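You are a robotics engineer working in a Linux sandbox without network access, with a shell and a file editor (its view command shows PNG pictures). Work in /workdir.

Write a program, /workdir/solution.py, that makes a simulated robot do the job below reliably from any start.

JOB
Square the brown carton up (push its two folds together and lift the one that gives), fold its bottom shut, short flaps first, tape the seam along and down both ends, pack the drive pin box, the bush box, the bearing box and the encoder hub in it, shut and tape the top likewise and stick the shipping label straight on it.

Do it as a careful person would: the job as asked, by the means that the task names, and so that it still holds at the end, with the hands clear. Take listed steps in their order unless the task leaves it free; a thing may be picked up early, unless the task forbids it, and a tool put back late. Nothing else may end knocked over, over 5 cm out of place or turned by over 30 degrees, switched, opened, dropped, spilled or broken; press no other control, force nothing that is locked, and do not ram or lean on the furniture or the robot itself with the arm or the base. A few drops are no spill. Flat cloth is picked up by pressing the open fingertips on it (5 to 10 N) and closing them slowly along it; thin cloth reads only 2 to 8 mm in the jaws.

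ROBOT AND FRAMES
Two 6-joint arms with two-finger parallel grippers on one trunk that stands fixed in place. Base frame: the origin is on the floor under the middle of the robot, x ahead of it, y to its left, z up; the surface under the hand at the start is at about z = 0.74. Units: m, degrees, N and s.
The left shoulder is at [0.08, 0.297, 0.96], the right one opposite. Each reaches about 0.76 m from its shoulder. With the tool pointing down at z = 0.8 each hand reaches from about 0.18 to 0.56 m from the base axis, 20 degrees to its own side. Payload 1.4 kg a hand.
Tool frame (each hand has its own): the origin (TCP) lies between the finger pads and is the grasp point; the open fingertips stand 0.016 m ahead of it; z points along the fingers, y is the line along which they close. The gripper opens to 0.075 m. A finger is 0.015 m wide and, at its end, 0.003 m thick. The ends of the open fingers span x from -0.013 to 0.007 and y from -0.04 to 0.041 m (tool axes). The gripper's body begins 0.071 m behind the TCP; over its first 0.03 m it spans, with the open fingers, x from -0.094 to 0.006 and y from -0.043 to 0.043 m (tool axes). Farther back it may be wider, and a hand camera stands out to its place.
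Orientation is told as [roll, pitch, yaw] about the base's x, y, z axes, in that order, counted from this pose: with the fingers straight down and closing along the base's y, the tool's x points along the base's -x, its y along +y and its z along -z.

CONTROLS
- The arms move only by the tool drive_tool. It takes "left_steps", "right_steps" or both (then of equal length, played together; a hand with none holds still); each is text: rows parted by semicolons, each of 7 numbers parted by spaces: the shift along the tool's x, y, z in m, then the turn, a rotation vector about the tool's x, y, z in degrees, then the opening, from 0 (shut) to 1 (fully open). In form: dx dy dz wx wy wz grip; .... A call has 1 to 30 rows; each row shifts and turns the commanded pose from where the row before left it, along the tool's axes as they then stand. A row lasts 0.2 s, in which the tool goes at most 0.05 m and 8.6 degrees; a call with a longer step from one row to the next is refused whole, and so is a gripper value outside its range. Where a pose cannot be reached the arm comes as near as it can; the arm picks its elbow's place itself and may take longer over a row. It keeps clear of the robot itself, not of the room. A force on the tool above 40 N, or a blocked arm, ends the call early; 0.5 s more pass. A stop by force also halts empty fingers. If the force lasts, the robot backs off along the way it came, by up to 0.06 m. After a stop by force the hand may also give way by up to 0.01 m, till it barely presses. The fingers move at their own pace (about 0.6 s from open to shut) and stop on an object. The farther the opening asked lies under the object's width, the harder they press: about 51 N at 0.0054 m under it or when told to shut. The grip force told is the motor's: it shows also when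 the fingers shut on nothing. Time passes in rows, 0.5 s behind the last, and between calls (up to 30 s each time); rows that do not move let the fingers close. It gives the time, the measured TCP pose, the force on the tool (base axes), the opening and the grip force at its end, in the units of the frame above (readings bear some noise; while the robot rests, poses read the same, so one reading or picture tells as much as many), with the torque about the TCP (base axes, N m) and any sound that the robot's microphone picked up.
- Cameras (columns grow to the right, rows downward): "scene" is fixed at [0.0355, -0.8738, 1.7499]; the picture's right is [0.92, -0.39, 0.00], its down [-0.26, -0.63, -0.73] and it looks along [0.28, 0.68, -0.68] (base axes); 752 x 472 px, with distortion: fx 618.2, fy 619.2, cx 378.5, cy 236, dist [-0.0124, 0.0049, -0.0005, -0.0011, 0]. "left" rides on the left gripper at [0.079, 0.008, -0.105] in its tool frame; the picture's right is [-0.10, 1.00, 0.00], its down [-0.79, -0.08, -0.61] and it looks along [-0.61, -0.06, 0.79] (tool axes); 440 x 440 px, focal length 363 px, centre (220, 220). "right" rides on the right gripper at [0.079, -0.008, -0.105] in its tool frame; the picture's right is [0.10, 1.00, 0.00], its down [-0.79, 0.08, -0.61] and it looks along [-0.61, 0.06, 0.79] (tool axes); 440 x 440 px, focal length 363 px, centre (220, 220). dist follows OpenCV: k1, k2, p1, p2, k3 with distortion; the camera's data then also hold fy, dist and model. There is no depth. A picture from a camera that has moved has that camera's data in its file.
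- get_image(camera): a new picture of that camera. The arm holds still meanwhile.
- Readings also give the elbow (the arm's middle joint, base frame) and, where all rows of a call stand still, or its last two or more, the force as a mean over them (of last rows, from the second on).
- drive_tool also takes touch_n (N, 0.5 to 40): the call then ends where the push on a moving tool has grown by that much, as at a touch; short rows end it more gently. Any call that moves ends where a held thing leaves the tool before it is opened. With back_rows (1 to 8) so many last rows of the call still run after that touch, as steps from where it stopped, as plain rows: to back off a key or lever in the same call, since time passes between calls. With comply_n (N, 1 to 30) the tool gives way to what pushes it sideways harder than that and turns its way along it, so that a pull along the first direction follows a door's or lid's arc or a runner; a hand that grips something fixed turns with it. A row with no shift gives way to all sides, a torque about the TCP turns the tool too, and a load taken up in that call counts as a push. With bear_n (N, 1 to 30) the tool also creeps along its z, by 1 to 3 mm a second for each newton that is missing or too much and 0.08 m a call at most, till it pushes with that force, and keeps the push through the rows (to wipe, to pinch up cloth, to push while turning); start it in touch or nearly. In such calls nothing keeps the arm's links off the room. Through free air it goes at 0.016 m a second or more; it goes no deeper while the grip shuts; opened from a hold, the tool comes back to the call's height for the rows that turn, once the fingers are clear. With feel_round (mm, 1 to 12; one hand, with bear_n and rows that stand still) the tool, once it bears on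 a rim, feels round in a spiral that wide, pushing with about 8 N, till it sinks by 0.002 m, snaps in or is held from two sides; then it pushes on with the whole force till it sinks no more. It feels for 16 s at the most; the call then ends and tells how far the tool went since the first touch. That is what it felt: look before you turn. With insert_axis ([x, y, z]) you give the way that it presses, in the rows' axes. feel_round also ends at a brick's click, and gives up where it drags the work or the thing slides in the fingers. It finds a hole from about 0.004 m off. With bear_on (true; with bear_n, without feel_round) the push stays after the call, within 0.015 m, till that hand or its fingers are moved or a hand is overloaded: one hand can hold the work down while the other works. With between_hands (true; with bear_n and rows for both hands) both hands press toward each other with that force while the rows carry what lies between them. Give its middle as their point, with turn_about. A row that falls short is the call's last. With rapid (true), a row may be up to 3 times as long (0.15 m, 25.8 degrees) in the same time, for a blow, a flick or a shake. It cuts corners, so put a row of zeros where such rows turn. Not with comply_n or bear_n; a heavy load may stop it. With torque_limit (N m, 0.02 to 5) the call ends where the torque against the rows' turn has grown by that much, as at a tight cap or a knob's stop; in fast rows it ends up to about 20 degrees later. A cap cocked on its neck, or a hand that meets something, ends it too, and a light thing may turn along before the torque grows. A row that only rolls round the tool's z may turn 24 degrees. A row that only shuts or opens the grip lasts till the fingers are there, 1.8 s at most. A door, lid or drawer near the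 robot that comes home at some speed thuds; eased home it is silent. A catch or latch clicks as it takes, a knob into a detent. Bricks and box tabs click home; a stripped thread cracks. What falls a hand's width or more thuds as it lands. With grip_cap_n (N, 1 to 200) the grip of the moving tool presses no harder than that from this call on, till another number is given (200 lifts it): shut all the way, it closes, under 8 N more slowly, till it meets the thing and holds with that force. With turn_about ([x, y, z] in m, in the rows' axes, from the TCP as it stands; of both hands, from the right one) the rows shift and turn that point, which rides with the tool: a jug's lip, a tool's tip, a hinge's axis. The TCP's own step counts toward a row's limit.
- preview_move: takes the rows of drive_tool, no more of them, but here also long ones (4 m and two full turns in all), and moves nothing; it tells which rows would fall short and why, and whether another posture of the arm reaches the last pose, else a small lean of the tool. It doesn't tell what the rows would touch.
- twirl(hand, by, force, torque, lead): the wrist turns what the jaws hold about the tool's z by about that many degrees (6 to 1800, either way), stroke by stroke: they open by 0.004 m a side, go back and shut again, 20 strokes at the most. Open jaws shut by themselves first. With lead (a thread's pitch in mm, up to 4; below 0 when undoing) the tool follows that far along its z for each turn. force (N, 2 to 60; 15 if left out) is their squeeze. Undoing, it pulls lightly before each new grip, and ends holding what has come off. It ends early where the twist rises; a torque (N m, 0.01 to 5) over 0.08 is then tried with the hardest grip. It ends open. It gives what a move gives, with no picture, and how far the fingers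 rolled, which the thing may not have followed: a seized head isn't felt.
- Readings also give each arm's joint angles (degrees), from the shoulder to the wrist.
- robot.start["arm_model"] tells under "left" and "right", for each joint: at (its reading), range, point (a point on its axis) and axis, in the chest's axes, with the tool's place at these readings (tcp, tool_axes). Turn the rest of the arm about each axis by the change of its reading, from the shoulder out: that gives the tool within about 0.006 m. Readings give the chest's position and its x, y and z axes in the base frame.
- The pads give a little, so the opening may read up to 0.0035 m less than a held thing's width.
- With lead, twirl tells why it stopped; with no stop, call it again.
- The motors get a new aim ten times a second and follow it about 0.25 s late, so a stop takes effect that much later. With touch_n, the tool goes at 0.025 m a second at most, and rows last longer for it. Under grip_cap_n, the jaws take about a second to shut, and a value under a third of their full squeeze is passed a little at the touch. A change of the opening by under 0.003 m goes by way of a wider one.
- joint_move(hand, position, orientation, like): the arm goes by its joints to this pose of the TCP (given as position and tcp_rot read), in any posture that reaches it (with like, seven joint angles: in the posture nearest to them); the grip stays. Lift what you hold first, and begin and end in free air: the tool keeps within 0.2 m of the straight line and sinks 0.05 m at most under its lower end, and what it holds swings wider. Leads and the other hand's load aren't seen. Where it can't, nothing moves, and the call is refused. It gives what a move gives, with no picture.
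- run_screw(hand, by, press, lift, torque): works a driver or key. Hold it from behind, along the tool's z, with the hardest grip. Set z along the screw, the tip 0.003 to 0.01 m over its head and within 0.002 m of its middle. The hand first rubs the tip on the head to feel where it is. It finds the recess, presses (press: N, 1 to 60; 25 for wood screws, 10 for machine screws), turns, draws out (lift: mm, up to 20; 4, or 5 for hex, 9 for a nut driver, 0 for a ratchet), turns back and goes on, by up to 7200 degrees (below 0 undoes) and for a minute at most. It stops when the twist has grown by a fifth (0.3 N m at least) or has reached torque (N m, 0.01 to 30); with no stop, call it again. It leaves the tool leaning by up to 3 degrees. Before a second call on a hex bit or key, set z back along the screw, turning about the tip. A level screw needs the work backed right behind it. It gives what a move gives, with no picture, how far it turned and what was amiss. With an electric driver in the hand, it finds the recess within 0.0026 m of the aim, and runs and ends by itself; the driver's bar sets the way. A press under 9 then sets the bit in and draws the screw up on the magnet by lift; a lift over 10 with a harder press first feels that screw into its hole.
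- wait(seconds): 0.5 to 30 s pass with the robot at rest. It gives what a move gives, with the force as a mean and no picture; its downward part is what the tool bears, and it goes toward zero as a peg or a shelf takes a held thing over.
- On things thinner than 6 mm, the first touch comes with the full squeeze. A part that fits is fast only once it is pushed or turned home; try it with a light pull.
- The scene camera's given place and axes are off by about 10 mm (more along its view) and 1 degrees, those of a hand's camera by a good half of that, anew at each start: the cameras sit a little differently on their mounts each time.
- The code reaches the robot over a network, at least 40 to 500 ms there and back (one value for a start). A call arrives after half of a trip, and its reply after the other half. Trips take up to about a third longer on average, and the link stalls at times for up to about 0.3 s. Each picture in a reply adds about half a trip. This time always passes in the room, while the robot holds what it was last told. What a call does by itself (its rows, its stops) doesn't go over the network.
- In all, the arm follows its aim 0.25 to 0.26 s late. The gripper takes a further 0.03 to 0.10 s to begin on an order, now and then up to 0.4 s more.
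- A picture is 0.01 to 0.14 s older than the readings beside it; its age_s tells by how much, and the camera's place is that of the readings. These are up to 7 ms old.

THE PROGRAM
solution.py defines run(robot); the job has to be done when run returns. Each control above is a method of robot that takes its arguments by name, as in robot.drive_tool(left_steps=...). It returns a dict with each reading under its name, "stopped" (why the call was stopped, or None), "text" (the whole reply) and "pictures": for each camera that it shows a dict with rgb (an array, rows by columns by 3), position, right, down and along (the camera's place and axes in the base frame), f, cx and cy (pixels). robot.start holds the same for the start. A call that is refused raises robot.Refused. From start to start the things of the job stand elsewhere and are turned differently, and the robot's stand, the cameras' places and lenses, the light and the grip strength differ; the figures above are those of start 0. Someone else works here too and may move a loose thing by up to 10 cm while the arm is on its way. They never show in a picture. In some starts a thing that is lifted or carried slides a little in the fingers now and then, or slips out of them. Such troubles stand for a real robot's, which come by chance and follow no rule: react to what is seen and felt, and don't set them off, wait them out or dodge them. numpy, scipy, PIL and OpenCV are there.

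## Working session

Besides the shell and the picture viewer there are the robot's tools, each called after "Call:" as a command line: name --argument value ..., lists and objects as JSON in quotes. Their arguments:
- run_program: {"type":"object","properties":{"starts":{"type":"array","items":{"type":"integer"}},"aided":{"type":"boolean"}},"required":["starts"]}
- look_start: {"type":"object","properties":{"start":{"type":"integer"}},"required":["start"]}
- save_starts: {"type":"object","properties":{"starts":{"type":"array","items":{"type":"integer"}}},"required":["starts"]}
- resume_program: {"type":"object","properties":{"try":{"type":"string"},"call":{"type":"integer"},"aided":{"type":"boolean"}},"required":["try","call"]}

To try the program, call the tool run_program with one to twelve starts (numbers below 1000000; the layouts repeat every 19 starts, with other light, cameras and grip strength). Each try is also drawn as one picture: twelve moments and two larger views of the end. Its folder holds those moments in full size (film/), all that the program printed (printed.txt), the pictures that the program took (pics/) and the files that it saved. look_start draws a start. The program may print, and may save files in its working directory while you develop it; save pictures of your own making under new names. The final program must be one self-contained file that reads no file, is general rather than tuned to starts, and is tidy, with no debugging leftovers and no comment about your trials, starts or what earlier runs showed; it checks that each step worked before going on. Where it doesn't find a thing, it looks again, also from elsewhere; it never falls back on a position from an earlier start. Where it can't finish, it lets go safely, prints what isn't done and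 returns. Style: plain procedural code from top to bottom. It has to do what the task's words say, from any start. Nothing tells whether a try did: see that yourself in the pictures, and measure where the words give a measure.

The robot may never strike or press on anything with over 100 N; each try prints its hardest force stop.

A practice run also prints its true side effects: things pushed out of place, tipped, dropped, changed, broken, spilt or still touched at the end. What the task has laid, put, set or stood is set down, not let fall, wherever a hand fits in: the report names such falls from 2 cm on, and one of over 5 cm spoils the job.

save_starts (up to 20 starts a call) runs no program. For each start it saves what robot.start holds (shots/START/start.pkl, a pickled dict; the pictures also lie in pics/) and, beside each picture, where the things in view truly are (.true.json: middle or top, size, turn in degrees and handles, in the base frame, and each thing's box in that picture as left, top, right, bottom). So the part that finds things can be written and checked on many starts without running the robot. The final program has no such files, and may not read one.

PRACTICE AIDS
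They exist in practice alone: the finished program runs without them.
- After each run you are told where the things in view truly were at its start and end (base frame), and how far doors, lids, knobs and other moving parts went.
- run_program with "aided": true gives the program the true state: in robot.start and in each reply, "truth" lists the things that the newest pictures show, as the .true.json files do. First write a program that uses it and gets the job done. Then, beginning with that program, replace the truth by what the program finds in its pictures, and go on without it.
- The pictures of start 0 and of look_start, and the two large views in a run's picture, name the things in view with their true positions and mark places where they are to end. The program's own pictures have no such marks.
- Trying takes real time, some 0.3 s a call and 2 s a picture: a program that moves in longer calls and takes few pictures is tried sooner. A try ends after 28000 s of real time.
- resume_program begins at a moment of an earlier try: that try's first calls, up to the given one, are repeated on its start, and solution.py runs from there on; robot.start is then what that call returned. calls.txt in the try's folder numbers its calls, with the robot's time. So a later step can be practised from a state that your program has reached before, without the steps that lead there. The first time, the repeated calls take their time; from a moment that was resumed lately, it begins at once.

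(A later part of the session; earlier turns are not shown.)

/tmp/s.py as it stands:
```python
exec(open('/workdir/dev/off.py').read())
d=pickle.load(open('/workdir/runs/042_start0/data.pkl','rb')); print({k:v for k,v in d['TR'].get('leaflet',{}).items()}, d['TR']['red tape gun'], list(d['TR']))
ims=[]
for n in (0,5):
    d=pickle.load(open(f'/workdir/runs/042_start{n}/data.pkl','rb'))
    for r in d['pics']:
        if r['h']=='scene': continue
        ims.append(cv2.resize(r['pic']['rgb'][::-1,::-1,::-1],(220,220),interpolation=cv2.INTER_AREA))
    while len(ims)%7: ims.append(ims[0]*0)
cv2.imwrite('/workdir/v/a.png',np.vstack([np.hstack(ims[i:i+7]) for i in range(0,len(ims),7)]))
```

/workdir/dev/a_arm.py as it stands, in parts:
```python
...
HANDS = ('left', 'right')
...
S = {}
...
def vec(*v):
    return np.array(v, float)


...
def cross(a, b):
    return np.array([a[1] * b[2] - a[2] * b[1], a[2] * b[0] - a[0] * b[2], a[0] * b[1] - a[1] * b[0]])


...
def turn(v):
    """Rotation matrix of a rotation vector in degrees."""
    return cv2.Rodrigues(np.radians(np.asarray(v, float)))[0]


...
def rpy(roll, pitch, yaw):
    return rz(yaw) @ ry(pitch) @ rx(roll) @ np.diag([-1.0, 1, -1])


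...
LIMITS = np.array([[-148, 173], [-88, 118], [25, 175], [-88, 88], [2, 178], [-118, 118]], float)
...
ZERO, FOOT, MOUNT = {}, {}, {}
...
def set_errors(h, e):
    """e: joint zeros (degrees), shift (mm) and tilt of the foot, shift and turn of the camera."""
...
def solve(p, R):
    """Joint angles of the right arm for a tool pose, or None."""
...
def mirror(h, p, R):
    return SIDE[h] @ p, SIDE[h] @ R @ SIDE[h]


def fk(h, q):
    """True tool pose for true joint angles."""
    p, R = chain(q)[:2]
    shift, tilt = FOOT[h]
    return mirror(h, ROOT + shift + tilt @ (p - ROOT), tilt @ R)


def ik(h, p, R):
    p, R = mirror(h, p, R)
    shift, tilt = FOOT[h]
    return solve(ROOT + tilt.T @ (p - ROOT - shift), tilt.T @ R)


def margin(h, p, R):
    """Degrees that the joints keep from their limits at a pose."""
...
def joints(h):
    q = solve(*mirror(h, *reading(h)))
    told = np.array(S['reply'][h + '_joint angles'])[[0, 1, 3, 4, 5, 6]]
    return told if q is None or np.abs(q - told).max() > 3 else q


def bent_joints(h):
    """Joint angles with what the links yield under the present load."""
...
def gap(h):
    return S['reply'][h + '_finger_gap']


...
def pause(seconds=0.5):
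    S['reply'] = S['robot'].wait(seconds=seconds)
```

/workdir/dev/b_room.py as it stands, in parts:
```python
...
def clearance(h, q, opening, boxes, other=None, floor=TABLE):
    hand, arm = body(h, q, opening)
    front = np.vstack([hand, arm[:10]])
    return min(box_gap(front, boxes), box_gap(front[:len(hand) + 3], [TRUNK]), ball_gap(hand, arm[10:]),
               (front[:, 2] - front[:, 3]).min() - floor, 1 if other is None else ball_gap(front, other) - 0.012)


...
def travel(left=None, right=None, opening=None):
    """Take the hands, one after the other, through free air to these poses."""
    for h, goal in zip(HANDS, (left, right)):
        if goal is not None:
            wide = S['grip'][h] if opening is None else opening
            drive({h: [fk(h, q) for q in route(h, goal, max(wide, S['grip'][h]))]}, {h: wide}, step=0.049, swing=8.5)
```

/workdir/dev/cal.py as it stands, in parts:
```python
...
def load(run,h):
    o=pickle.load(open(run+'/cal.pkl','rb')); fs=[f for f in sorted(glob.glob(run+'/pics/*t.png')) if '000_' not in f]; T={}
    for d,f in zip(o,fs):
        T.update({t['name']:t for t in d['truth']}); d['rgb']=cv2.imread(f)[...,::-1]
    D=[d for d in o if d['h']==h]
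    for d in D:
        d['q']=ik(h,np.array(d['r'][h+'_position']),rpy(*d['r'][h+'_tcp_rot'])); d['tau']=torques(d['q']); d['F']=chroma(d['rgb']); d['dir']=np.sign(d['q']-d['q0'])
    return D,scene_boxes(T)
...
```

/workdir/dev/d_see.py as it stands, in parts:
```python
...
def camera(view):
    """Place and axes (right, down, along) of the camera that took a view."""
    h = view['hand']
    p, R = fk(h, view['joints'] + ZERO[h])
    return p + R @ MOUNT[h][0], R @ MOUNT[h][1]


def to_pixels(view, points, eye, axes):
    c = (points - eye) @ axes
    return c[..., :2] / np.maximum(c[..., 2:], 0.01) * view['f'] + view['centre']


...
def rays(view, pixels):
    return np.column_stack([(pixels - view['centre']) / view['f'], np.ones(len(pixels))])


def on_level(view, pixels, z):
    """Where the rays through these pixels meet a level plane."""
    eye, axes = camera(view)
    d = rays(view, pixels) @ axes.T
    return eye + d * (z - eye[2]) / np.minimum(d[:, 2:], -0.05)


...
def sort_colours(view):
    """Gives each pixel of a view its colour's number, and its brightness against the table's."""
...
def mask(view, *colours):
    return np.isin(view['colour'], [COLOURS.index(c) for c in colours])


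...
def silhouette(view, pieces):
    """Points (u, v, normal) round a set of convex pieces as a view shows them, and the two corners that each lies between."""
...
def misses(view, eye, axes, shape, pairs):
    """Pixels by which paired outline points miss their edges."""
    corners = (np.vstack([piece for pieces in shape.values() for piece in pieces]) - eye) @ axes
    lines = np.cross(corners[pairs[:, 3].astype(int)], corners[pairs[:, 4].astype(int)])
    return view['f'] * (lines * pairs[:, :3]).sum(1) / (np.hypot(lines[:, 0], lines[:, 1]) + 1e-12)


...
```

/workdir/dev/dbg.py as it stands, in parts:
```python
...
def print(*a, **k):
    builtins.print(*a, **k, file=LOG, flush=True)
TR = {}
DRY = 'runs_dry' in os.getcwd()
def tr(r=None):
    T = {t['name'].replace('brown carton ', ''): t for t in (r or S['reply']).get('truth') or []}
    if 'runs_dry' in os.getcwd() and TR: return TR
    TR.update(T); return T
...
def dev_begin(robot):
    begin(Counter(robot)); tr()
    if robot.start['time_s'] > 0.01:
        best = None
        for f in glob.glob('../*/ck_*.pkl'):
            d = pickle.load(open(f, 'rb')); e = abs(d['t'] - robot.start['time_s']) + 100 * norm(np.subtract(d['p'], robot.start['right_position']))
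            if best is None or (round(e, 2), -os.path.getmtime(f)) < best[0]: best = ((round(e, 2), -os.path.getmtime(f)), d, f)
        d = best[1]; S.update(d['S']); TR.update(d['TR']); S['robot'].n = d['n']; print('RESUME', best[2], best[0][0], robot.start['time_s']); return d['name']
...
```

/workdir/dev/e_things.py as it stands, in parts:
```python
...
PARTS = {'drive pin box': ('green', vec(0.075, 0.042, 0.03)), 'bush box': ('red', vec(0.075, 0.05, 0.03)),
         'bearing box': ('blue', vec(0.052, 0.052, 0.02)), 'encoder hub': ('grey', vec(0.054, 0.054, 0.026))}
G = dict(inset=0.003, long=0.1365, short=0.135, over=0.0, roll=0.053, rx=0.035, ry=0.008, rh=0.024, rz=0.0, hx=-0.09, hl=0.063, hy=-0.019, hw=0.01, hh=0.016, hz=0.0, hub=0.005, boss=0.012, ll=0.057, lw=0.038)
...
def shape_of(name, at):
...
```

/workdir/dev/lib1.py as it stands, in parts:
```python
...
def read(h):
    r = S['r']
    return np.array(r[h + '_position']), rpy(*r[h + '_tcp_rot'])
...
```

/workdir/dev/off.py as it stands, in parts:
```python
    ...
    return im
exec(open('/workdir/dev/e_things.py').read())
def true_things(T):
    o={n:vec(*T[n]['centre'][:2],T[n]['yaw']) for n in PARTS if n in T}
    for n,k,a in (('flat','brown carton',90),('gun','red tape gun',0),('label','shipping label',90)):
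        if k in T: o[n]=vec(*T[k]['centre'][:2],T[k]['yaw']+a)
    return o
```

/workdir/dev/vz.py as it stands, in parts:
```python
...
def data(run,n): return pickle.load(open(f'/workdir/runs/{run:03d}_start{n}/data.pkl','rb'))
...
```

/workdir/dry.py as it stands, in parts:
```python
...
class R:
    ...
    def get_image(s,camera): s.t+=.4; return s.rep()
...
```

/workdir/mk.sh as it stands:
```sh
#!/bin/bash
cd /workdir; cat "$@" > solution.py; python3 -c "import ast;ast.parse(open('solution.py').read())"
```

View /workdir/v/a.png

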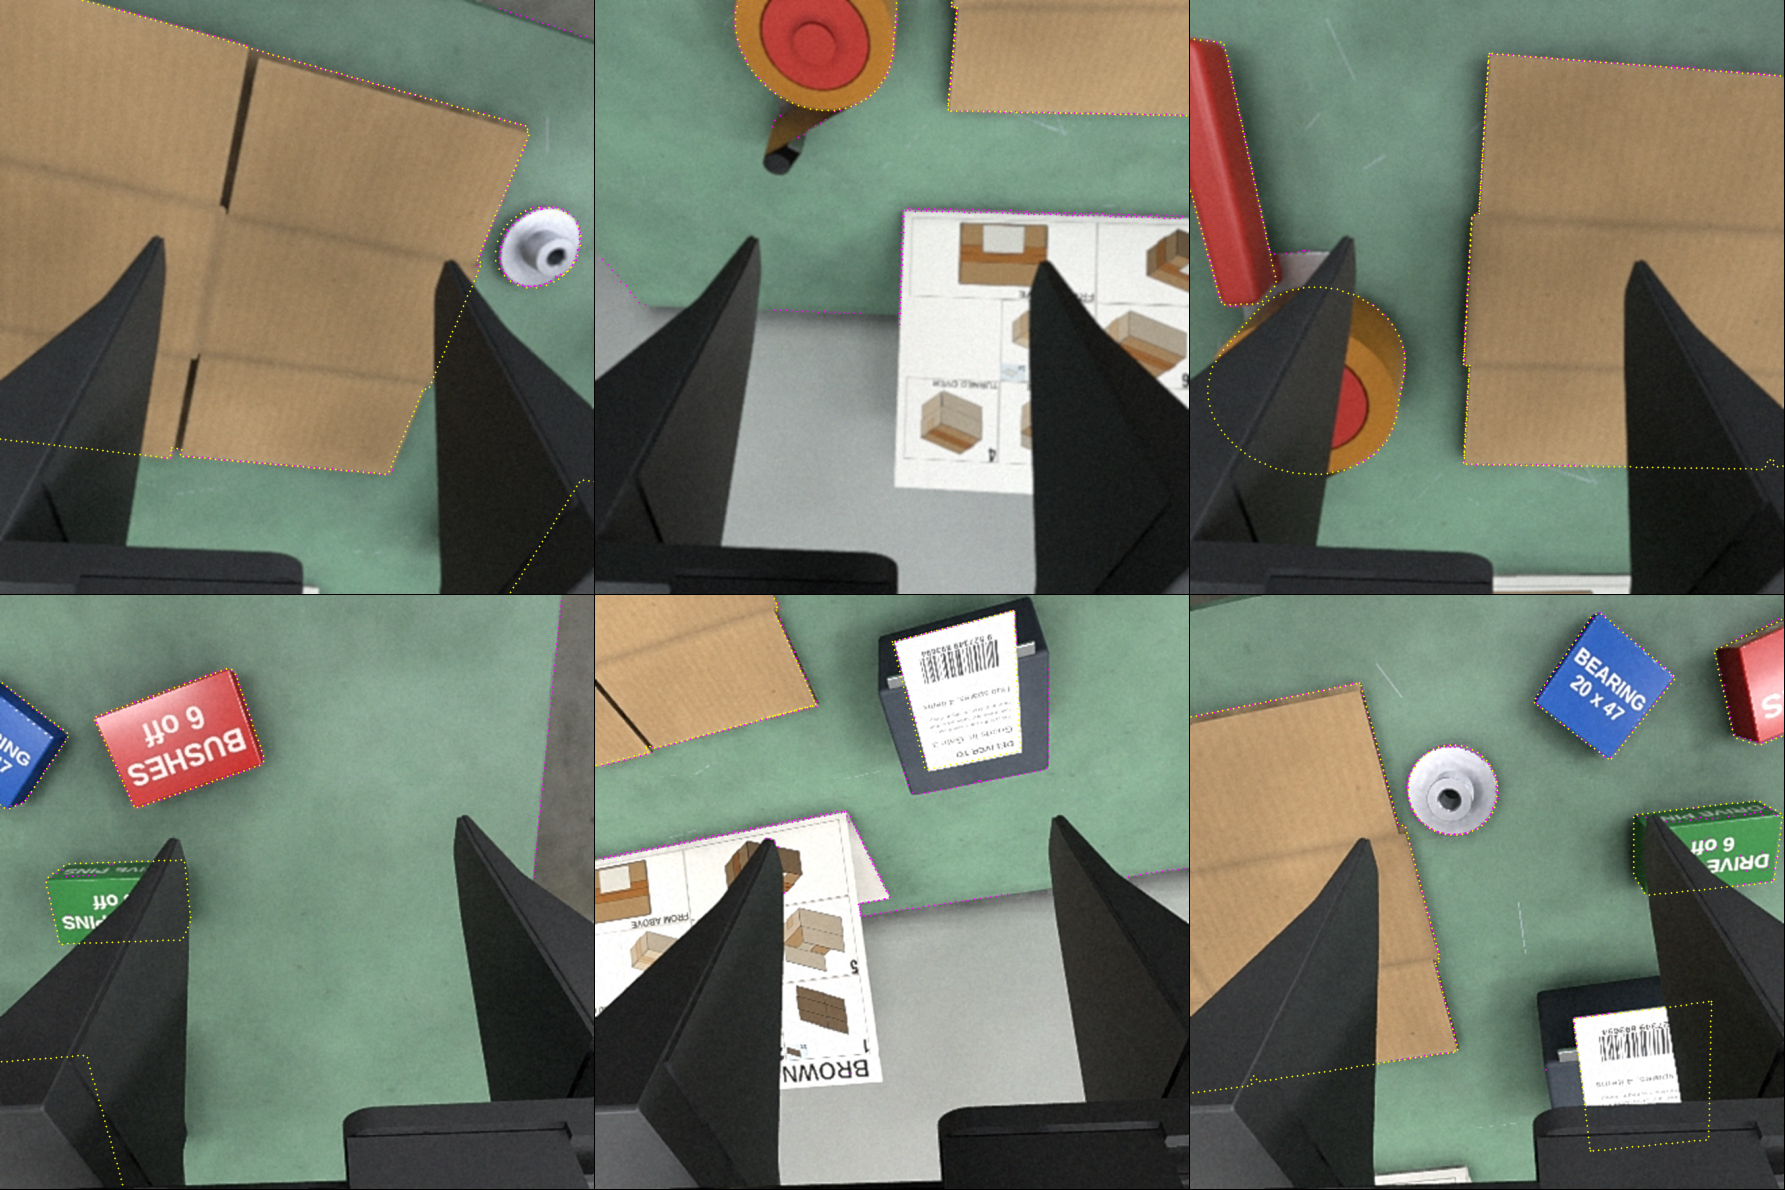

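```bash
cd /workdir; python3 - <<'P'
s=open('dev/e_things.py').read()
import re
s=re.sub(r"G = dict\(.*\)\n","G = dict(inset=0.0035, long=0.1367, short=0.133, over=0.0, roll=0.0535, rx=0.037, ry=0.0098, rh=0.0245, rz=0.001, hx=-0.088, hl=0.0635, hy=-0.0171, hw=0.01, hh=0.0155, hz=0.0, hub=0.008, boss=0.0125, ll=0.0572, lw=0.0383)\n",s)
open('dev/e_things.py','w').write(s)
P
cat > dev/c2.py <<'P'
exec(open('/workdir/dev/off.py').read())
rng=np.random.default_rng(1)
SP=vec(1,1.5,1.5,2.5,2.5,2.5,10,8,8,1.5,1.5,6,6,6,.6,.6,.6); NZ=vec(.1,.1,.1,.15,.15,.2)
L=[]
for n in range(10):
    th=true_things(data(42,n)['TR'])
    if len(th)==7: L.append({k:v+(rng.normal(size=3)*(.02,.02,5)) for k,v in th.items()})
names=list(L[0]); N=34+3*len(names); print(len(L))
boxes=[(vec(0.45,0,0.74),np.eye(3),vec(0.3,1,0.085)),(vec(0.75,-0.28,0.87),np.eye(3),vec(0.17,0.38,0.15))]
v0=dict(hand='left',rgb=np.full((440,440,3),(100,130,110),np.float32),f=363.,centre=vec(219.5,219.5),gap=.075)
HM={}
for h in HANDS: v=dict(v0,hand=h); sort_colours(v); HM[h]=mask(v,'hand')
def info(h,q):
    v=dict(v0,hand=h,joints=q); out=[]; cov=[]; cams=[]; i0=17*(h=='right')
    c0=camera(v)
    for k in range(17): set_errors(h,np.eye(17)[k]*1e-3); cams.append(camera(v))
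    set_errors(h,np.zeros(17))
    for th in L:
        Js=[]; cv=[]
        for i,n in enumerate(names):
            sh=shape_of(n,th[n]); m=silhouette(v,[p for ps in sh.values() for p in ps]); tot=len(m)
            m=m[(np.abs(m[:,:2]-219.5)<215).all(1)]; m=m[~HM[h][m[:,1].astype(int),m[:,0].astype(int)]]; cv.append(len(m)/max(tot,1))
            if len(m)<8: continue
            pairs=np.hstack([rays(v,m[:,:2]),m[:,4:6]])[::2]; r=misses(v,*c0,sh,pairs); J=np.zeros((len(r),N))
            for k in range(17): J[:,i0+k]=(misses(v,*cams[k],sh,pairs)-r)/1e-3
            for k,e in enumerate((1e-5,1e-5,1e-3)): J[:,34+3*i+k]=(misses(v,*c0,shape_of(n,th[n]+e*np.eye(3)[k]),pairs)-r)/e
            Js.append(J/(2.0 if n in('flat','bush box','bearing box') else 3.0))
        J=np.vstack(Js+[np.zeros((1,N))]); H=J.T@J; B=H[:,i0:i0+6]; out.append(H-B@np.linalg.solve(H[i0:i0+6,i0:i0+6]+np.diag(NZ**-2),B.T)); cov.append(cv)
    return np.array(out,np.float32),np.array(cov)
C=[]
for h in HANDS:
    k=0
    while k<220:
        q=np.round(rng.uniform(LIMITS[:,0]+12,LIMITS[:,1]-12)); q[0]=round(rng.uniform(-55,65)); q[1]=round(rng.uniform(-10,60))
        p,R=fk(h,q); eye,ax=camera(dict(hand=h,joints=q))
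        if ax[2,2]>-0.6 or eye[2]<0.95 or R[2,2]>-0.35: continue
        t=on_level(dict(v0,hand=h,joints=q),np.array([[220,150.]]),.74)[0]
        if not(.22<t[0]<.58 and (-.25<t[1]<.3 if h=='left' else -.62<t[1]<.12)): continue
        if clearance(h,q,1,boxes)<0.025 or p[1]*(1 if h=='left' else -1)<-0.03: continue
        C.append((h,q,*info(h,q))); k+=1
pickle.dump((C,L,names),open('/workdir/dev/c2.pkl','wb'))
P
time OMP_NUM_THREADS=1 timeout 550 python3 dev/c2.py
cat > dev/c3.py <<'P'
exec(open('/workdir/dev/c2.py').read().split('C=[]')[0])
C,L,names=pickle.load(open('/workdir/dev/c2.pkl','rb'))
H0=np.diag(np.concatenate([SP,SP,*[vec(.02,.02,20)]*7])**-2.); H0[34+3*names.index('encoder hub')+2]*=1
for i,h in enumerate(HANDS):
    f=lambda: to_pixels(v0,TIPS,*MOUNT[h]).ravel(); r=f(); J=np.zeros((4,N))
    for k in range(17): set_errors(h,np.eye(17)[k]*1e-3); J[:,17*i+k]=(f()-r)/1e-3
    set_errors(h,np.zeros(17)); H0+=J.T@J/1.0
# task poses
TJ=[]; 
for i,h in enumerate(HANDS):
    k=0
    while k<60:
        p=vec(rng.uniform(.28,.5),rng.uniform(-.15,.1) if h=='left' else rng.uniform(-.5,-.05),rng.uniform(.75,.97)); R=turn(rng.normal(size=3)*(30,25,0))@rpy(0,0,rng.uniform(-150,150))
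        if margin(h,p,R)<3: continue
        q=ik(h,p,R); J=np.zeros((3,N))
        for j in range(17): set_errors(h,np.eye(17)[j]*1e-3); J[:,17*i+j]=(fk(h,q+ZERO[h])[0]-p)/1e-3
        set_errors(h,np.zeros(17)); TJ.append((J,p)); k+=1
W=[]
for th in L:
    M=np.zeros((N,N)); j=34+3*names.index('flat')
    for J,p in TJ:
        J=J.copy(); J[0,j]-=1; J[1,j+1]-=1; J[:,j+2]-=np.cross(Z,p-vec(*th['flat'][:2],0))*np.pi/180; M+=J.T@J/len(TJ)
    W.append(M*1e6)
W=np.array(W)
def cost(sel):
    H=H0+sum(C[k][2].astype(float) for k in sel); e=np.einsum('lij,lji->l',np.linalg.inv(H),W)
    cov=np.sort(np.array([C[k][3] for k in sel]+[0*C[0][3]]*2),axis=0); lack=(np.maximum(0,.9-cov[-1])+.5*np.maximum(0,.7-cov[-2])); lack[:,names.index('flat')]=0
    return np.mean(e)+15*lack.mean()+.5*lack.max(),np.sqrt(e),lack
NH=9; sel=[]
for it in range(2*NH+2*NH*2):
    h=HANDS[it%2]; slot=it%(2*NH); rest=sel[:slot]+sel[slot+1:]
    k=min((k for k in range(len(C)) if C[k][0]==h),key=lambda k:cost(rest+[k])[0]); sel=sel[:slot]+[k]+sel[slot+1:]
    if it%6==5: print(it,cost(sel)[1].round(2),cost(sel)[2].max(0).round(2))
for h in HANDS:
    Q=[C[k][1] for k in sel if C[k][0]==h]; home=vec(-10,0,90,75,90,0); start=vec(10,5,105,70,90,9) if h=='left' else vec(46,21,84,74,90,46)
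    best=min(itertools.permutations(range(NH)),key=lambda o:0) 
    D=np.abs(np.array(Q+[start,home])[:,None]-np.array(Q+[start,home])).max(2)
    best=min(itertools.permutations(range(NH)),key=lambda o:D[NH,o[0]]+sum(D[a,b] for a,b in zip(o,o[1:]))+D[o[-1],NH+1])
    print(h,[tuple(int(a) for a in Q[k]) for k in best])
P
time OMP_NUM_THREADS=1 timeout 550 python3 dev/c3.py
```

```text
10
10
5 [2.74 2.65 2.8  3.27 2.64 2.72 2.75 2.67 3.01 3.  ] [0.49 0.57 0.35 0.35 0.   0.27 1.11]
11 [1.67 1.64 1.66 1.79 1.66 1.77 1.77 1.75 1.7  1.87] [0.   0.02 0.   0.   0.   0.13 0.  ]
17 [1.32 1.22 1.25 1.42 1.26 1.33 1.36 1.33 1.3  1.43] [0. 0. 0. 0. 0. 0. 0.]
23 [1.3  1.22 1.21 1.38 1.26 1.29 1.33 1.28 1.22 1.43] [0. 0. 0. 0. 0. 0. 0.]
29 [1.3  1.21 1.21 1.37 1.25 1.29 1.34 1.28 1.22 1.42] [0. 0. 0. 0. 0. 0. 0.]
35 [1.3  1.21 1.21 1.37 1.25 1.29 1.34 1.28 1.22 1.42] [0. 0. 0. 0. 0. 0. 0.]
41 [1.31 1.2  1.21 1.33 1.24 1.31 1.33 1.29 1.23 1.38] [0. 0. 0. 0. 0. 0. 0.]
47 [1.31 1.2  1.21 1.33 1.24 1.31 1.33 1.29 1.23 1.38] [0. 0. 0. 0. 0. 0. 0.]
53 [1.31 1.2  1.21 1.33 1.24 1.31 1.33 1.29 1.23 1.38] [0. 0. 0. 0. 0. 0. 0.]
left [(50, 15, 85, 62, 82, 47), (41, -2, 148, -9, 60, 89), (21, 14, 126, 5, 69, 89), (17, 45, 80, 58, 21, 104), (-24, 17, 136, 69, 29, 95), (-35, 13, 132, 68, 26, 36), (52, -5, 85, 69, 101, -61), (26, 26, 92, 57, 82, -101), (64, 4, 136, 59, 139, -45)]
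right [(38, -6, 86, 68, 76, 91), (47, -9, 151, -8, 78, 93), (-55, 2, 153, 24, 23, 101), (-28, 37, 72, 76, 106, 27), (11, 15, 129, 21, 154, -40), (30, 36, 104, 74, 155, -88), (46, 15, 103, 54, 77, -93), (13, 7, 113, 65, 74, -67), (-42, 17, 115, 66, 56, -1)]
real	1m0.159s
user	0m59.514s
sys	0m0.569s

real	0m29.453s
user	0m29.167s
sys	0m0.248s
```

```bash
cd /workdir; cat >> dev/d_see.py <<'P'


def look(h):
    pause()
    picture = S['robot'].get_image(camera=h)['pictures'][h]
    view = dict(hand=h, rgb=np.asarray(picture['rgb'], np.float32), f=picture['f'], gap=gap(h), joints=bent_joints(h),
                centre=vec(picture['cx'], picture['cy']) - 0.5)
    sort_colours(view)
    return view
P
cat > dev/g2.py <<'P'
SURVEY = {'left': [(50, 15, 85, 62, 82, 47), (41, -2, 148, -9, 60, 89), (21, 14, 126, 5, 69, 89), (17, 45, 80, 58, 21, 104), (-24, 17, 136, 69, 29, 95), (-35, 13, 132, 68, 26, 36), (52, -5, 85, 69, 101, -61), (26, 26, 92, 57, 82, -101), (64, 4, 136, 59, 139, -45)],
 'right': [(38, -6, 86, 68, 76, 91), (47, -9, 151, -8, 78, 93), (-55, 2, 153, 24, 23, 101), (-28, 37, 72, 76, 106, 27), (11, 15, 129, 21, 154, -40), (30, 36, 104, 74, 155, -88), (46, 15, 103, 54, 77, -93), (13, 7, 113, 65, 74, -67), (-42, 17, 115, 66, 56, -1)]}
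EXTRA = %s
HOME = {'left': (vec(0.3, 0.38, 0.98), rpy(0, -10, 20)), 'right': (vec(0.3, -0.5, 0.98), rpy(0, -10, -20))}
def run(robot):
    dev_begin(robot); out = []; S['table'] = {h: [] for h in HANDS}
    S['room']['low'] = [(vec(0.45, 0, 0.74), np.eye(3), vec(0.3, 1, 0.085)), (vec(0.75, -0.28, 0.87), np.eye(3), vec(0.17, 0.38, 0.15))]
    travel(left=HOME['left'])
    for h in ('right', 'left'):
        for k, q in enumerate(SURVEY[h] + EXTRA[h]):
            travel(**{h: fk(h, vec(*q))})
            if not DRY:
                v = look(h); out.append({k_: v[k_] for k_ in ('hand', 'f', 'gap', 'joints', 'centre')}); out[-1].update(rgb=v['rgb'].astype(np.uint8), tag='survey' if k < 9 else 'extra', dir=np.sign(joints(h) - solve(*mirror(h, *S['sent'][h]))))
        travel(**{h: HOME[h]})
    pickle.dump(dict(V=out, TR=TR), open('data.pkl', 'wb'))
P
OMP_NUM_THREADS=1 python3 - <<'P'
import pickle,numpy as np
C,L,names=pickle.load(open('dev/c2.pkl','rb')); rng=np.random.default_rng(0); E={}
for h in ('left','right'):
    c=[k for k in C if k[0]==h and k[3][:,names.index('flat')].mean()>0.35]; E[h]=[tuple(int(a) for a in c[i][1]) for i in rng.choice(len(c),4,replace=False)]
s=open('dev/g2.py').read().replace('%s',str(E)); open('dev/g2.py','w').write(s); print(E)
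P
cat >> dev/dbg.py <<'P'
class _Tap(Counter):
    def __getattr__(s, k):
        f = getattr(s.r, k)
        def g(*a, **kw):
            s.n += 1; r = f(*a, **kw)
            if k == 'get_image' and not DRY: S['seen_truth'] = tr(r)
            return r
        return g
Counter = _Tap
P
./mk.sh dev/a_arm.py dev/b_room.py dev/d_see.py dev/dbg.py dev/g2.py; ./D 0
```

```text
{'left': [(6, 18, 108, 73, 23, 64), (-34, 7, 127, 40, 24, 98), (21, 33, 82, 61, 44, 103), (7, 19, 81, 68, 60, 98)], 'right': [(17, 28, 113, 45, 147, -79), (-18, 27, 109, 61, 38, 65), (7, -2, 92, 67, 70, 89), (3, 16, 113, 63, 33, 41)]}
dry ok t=133
```

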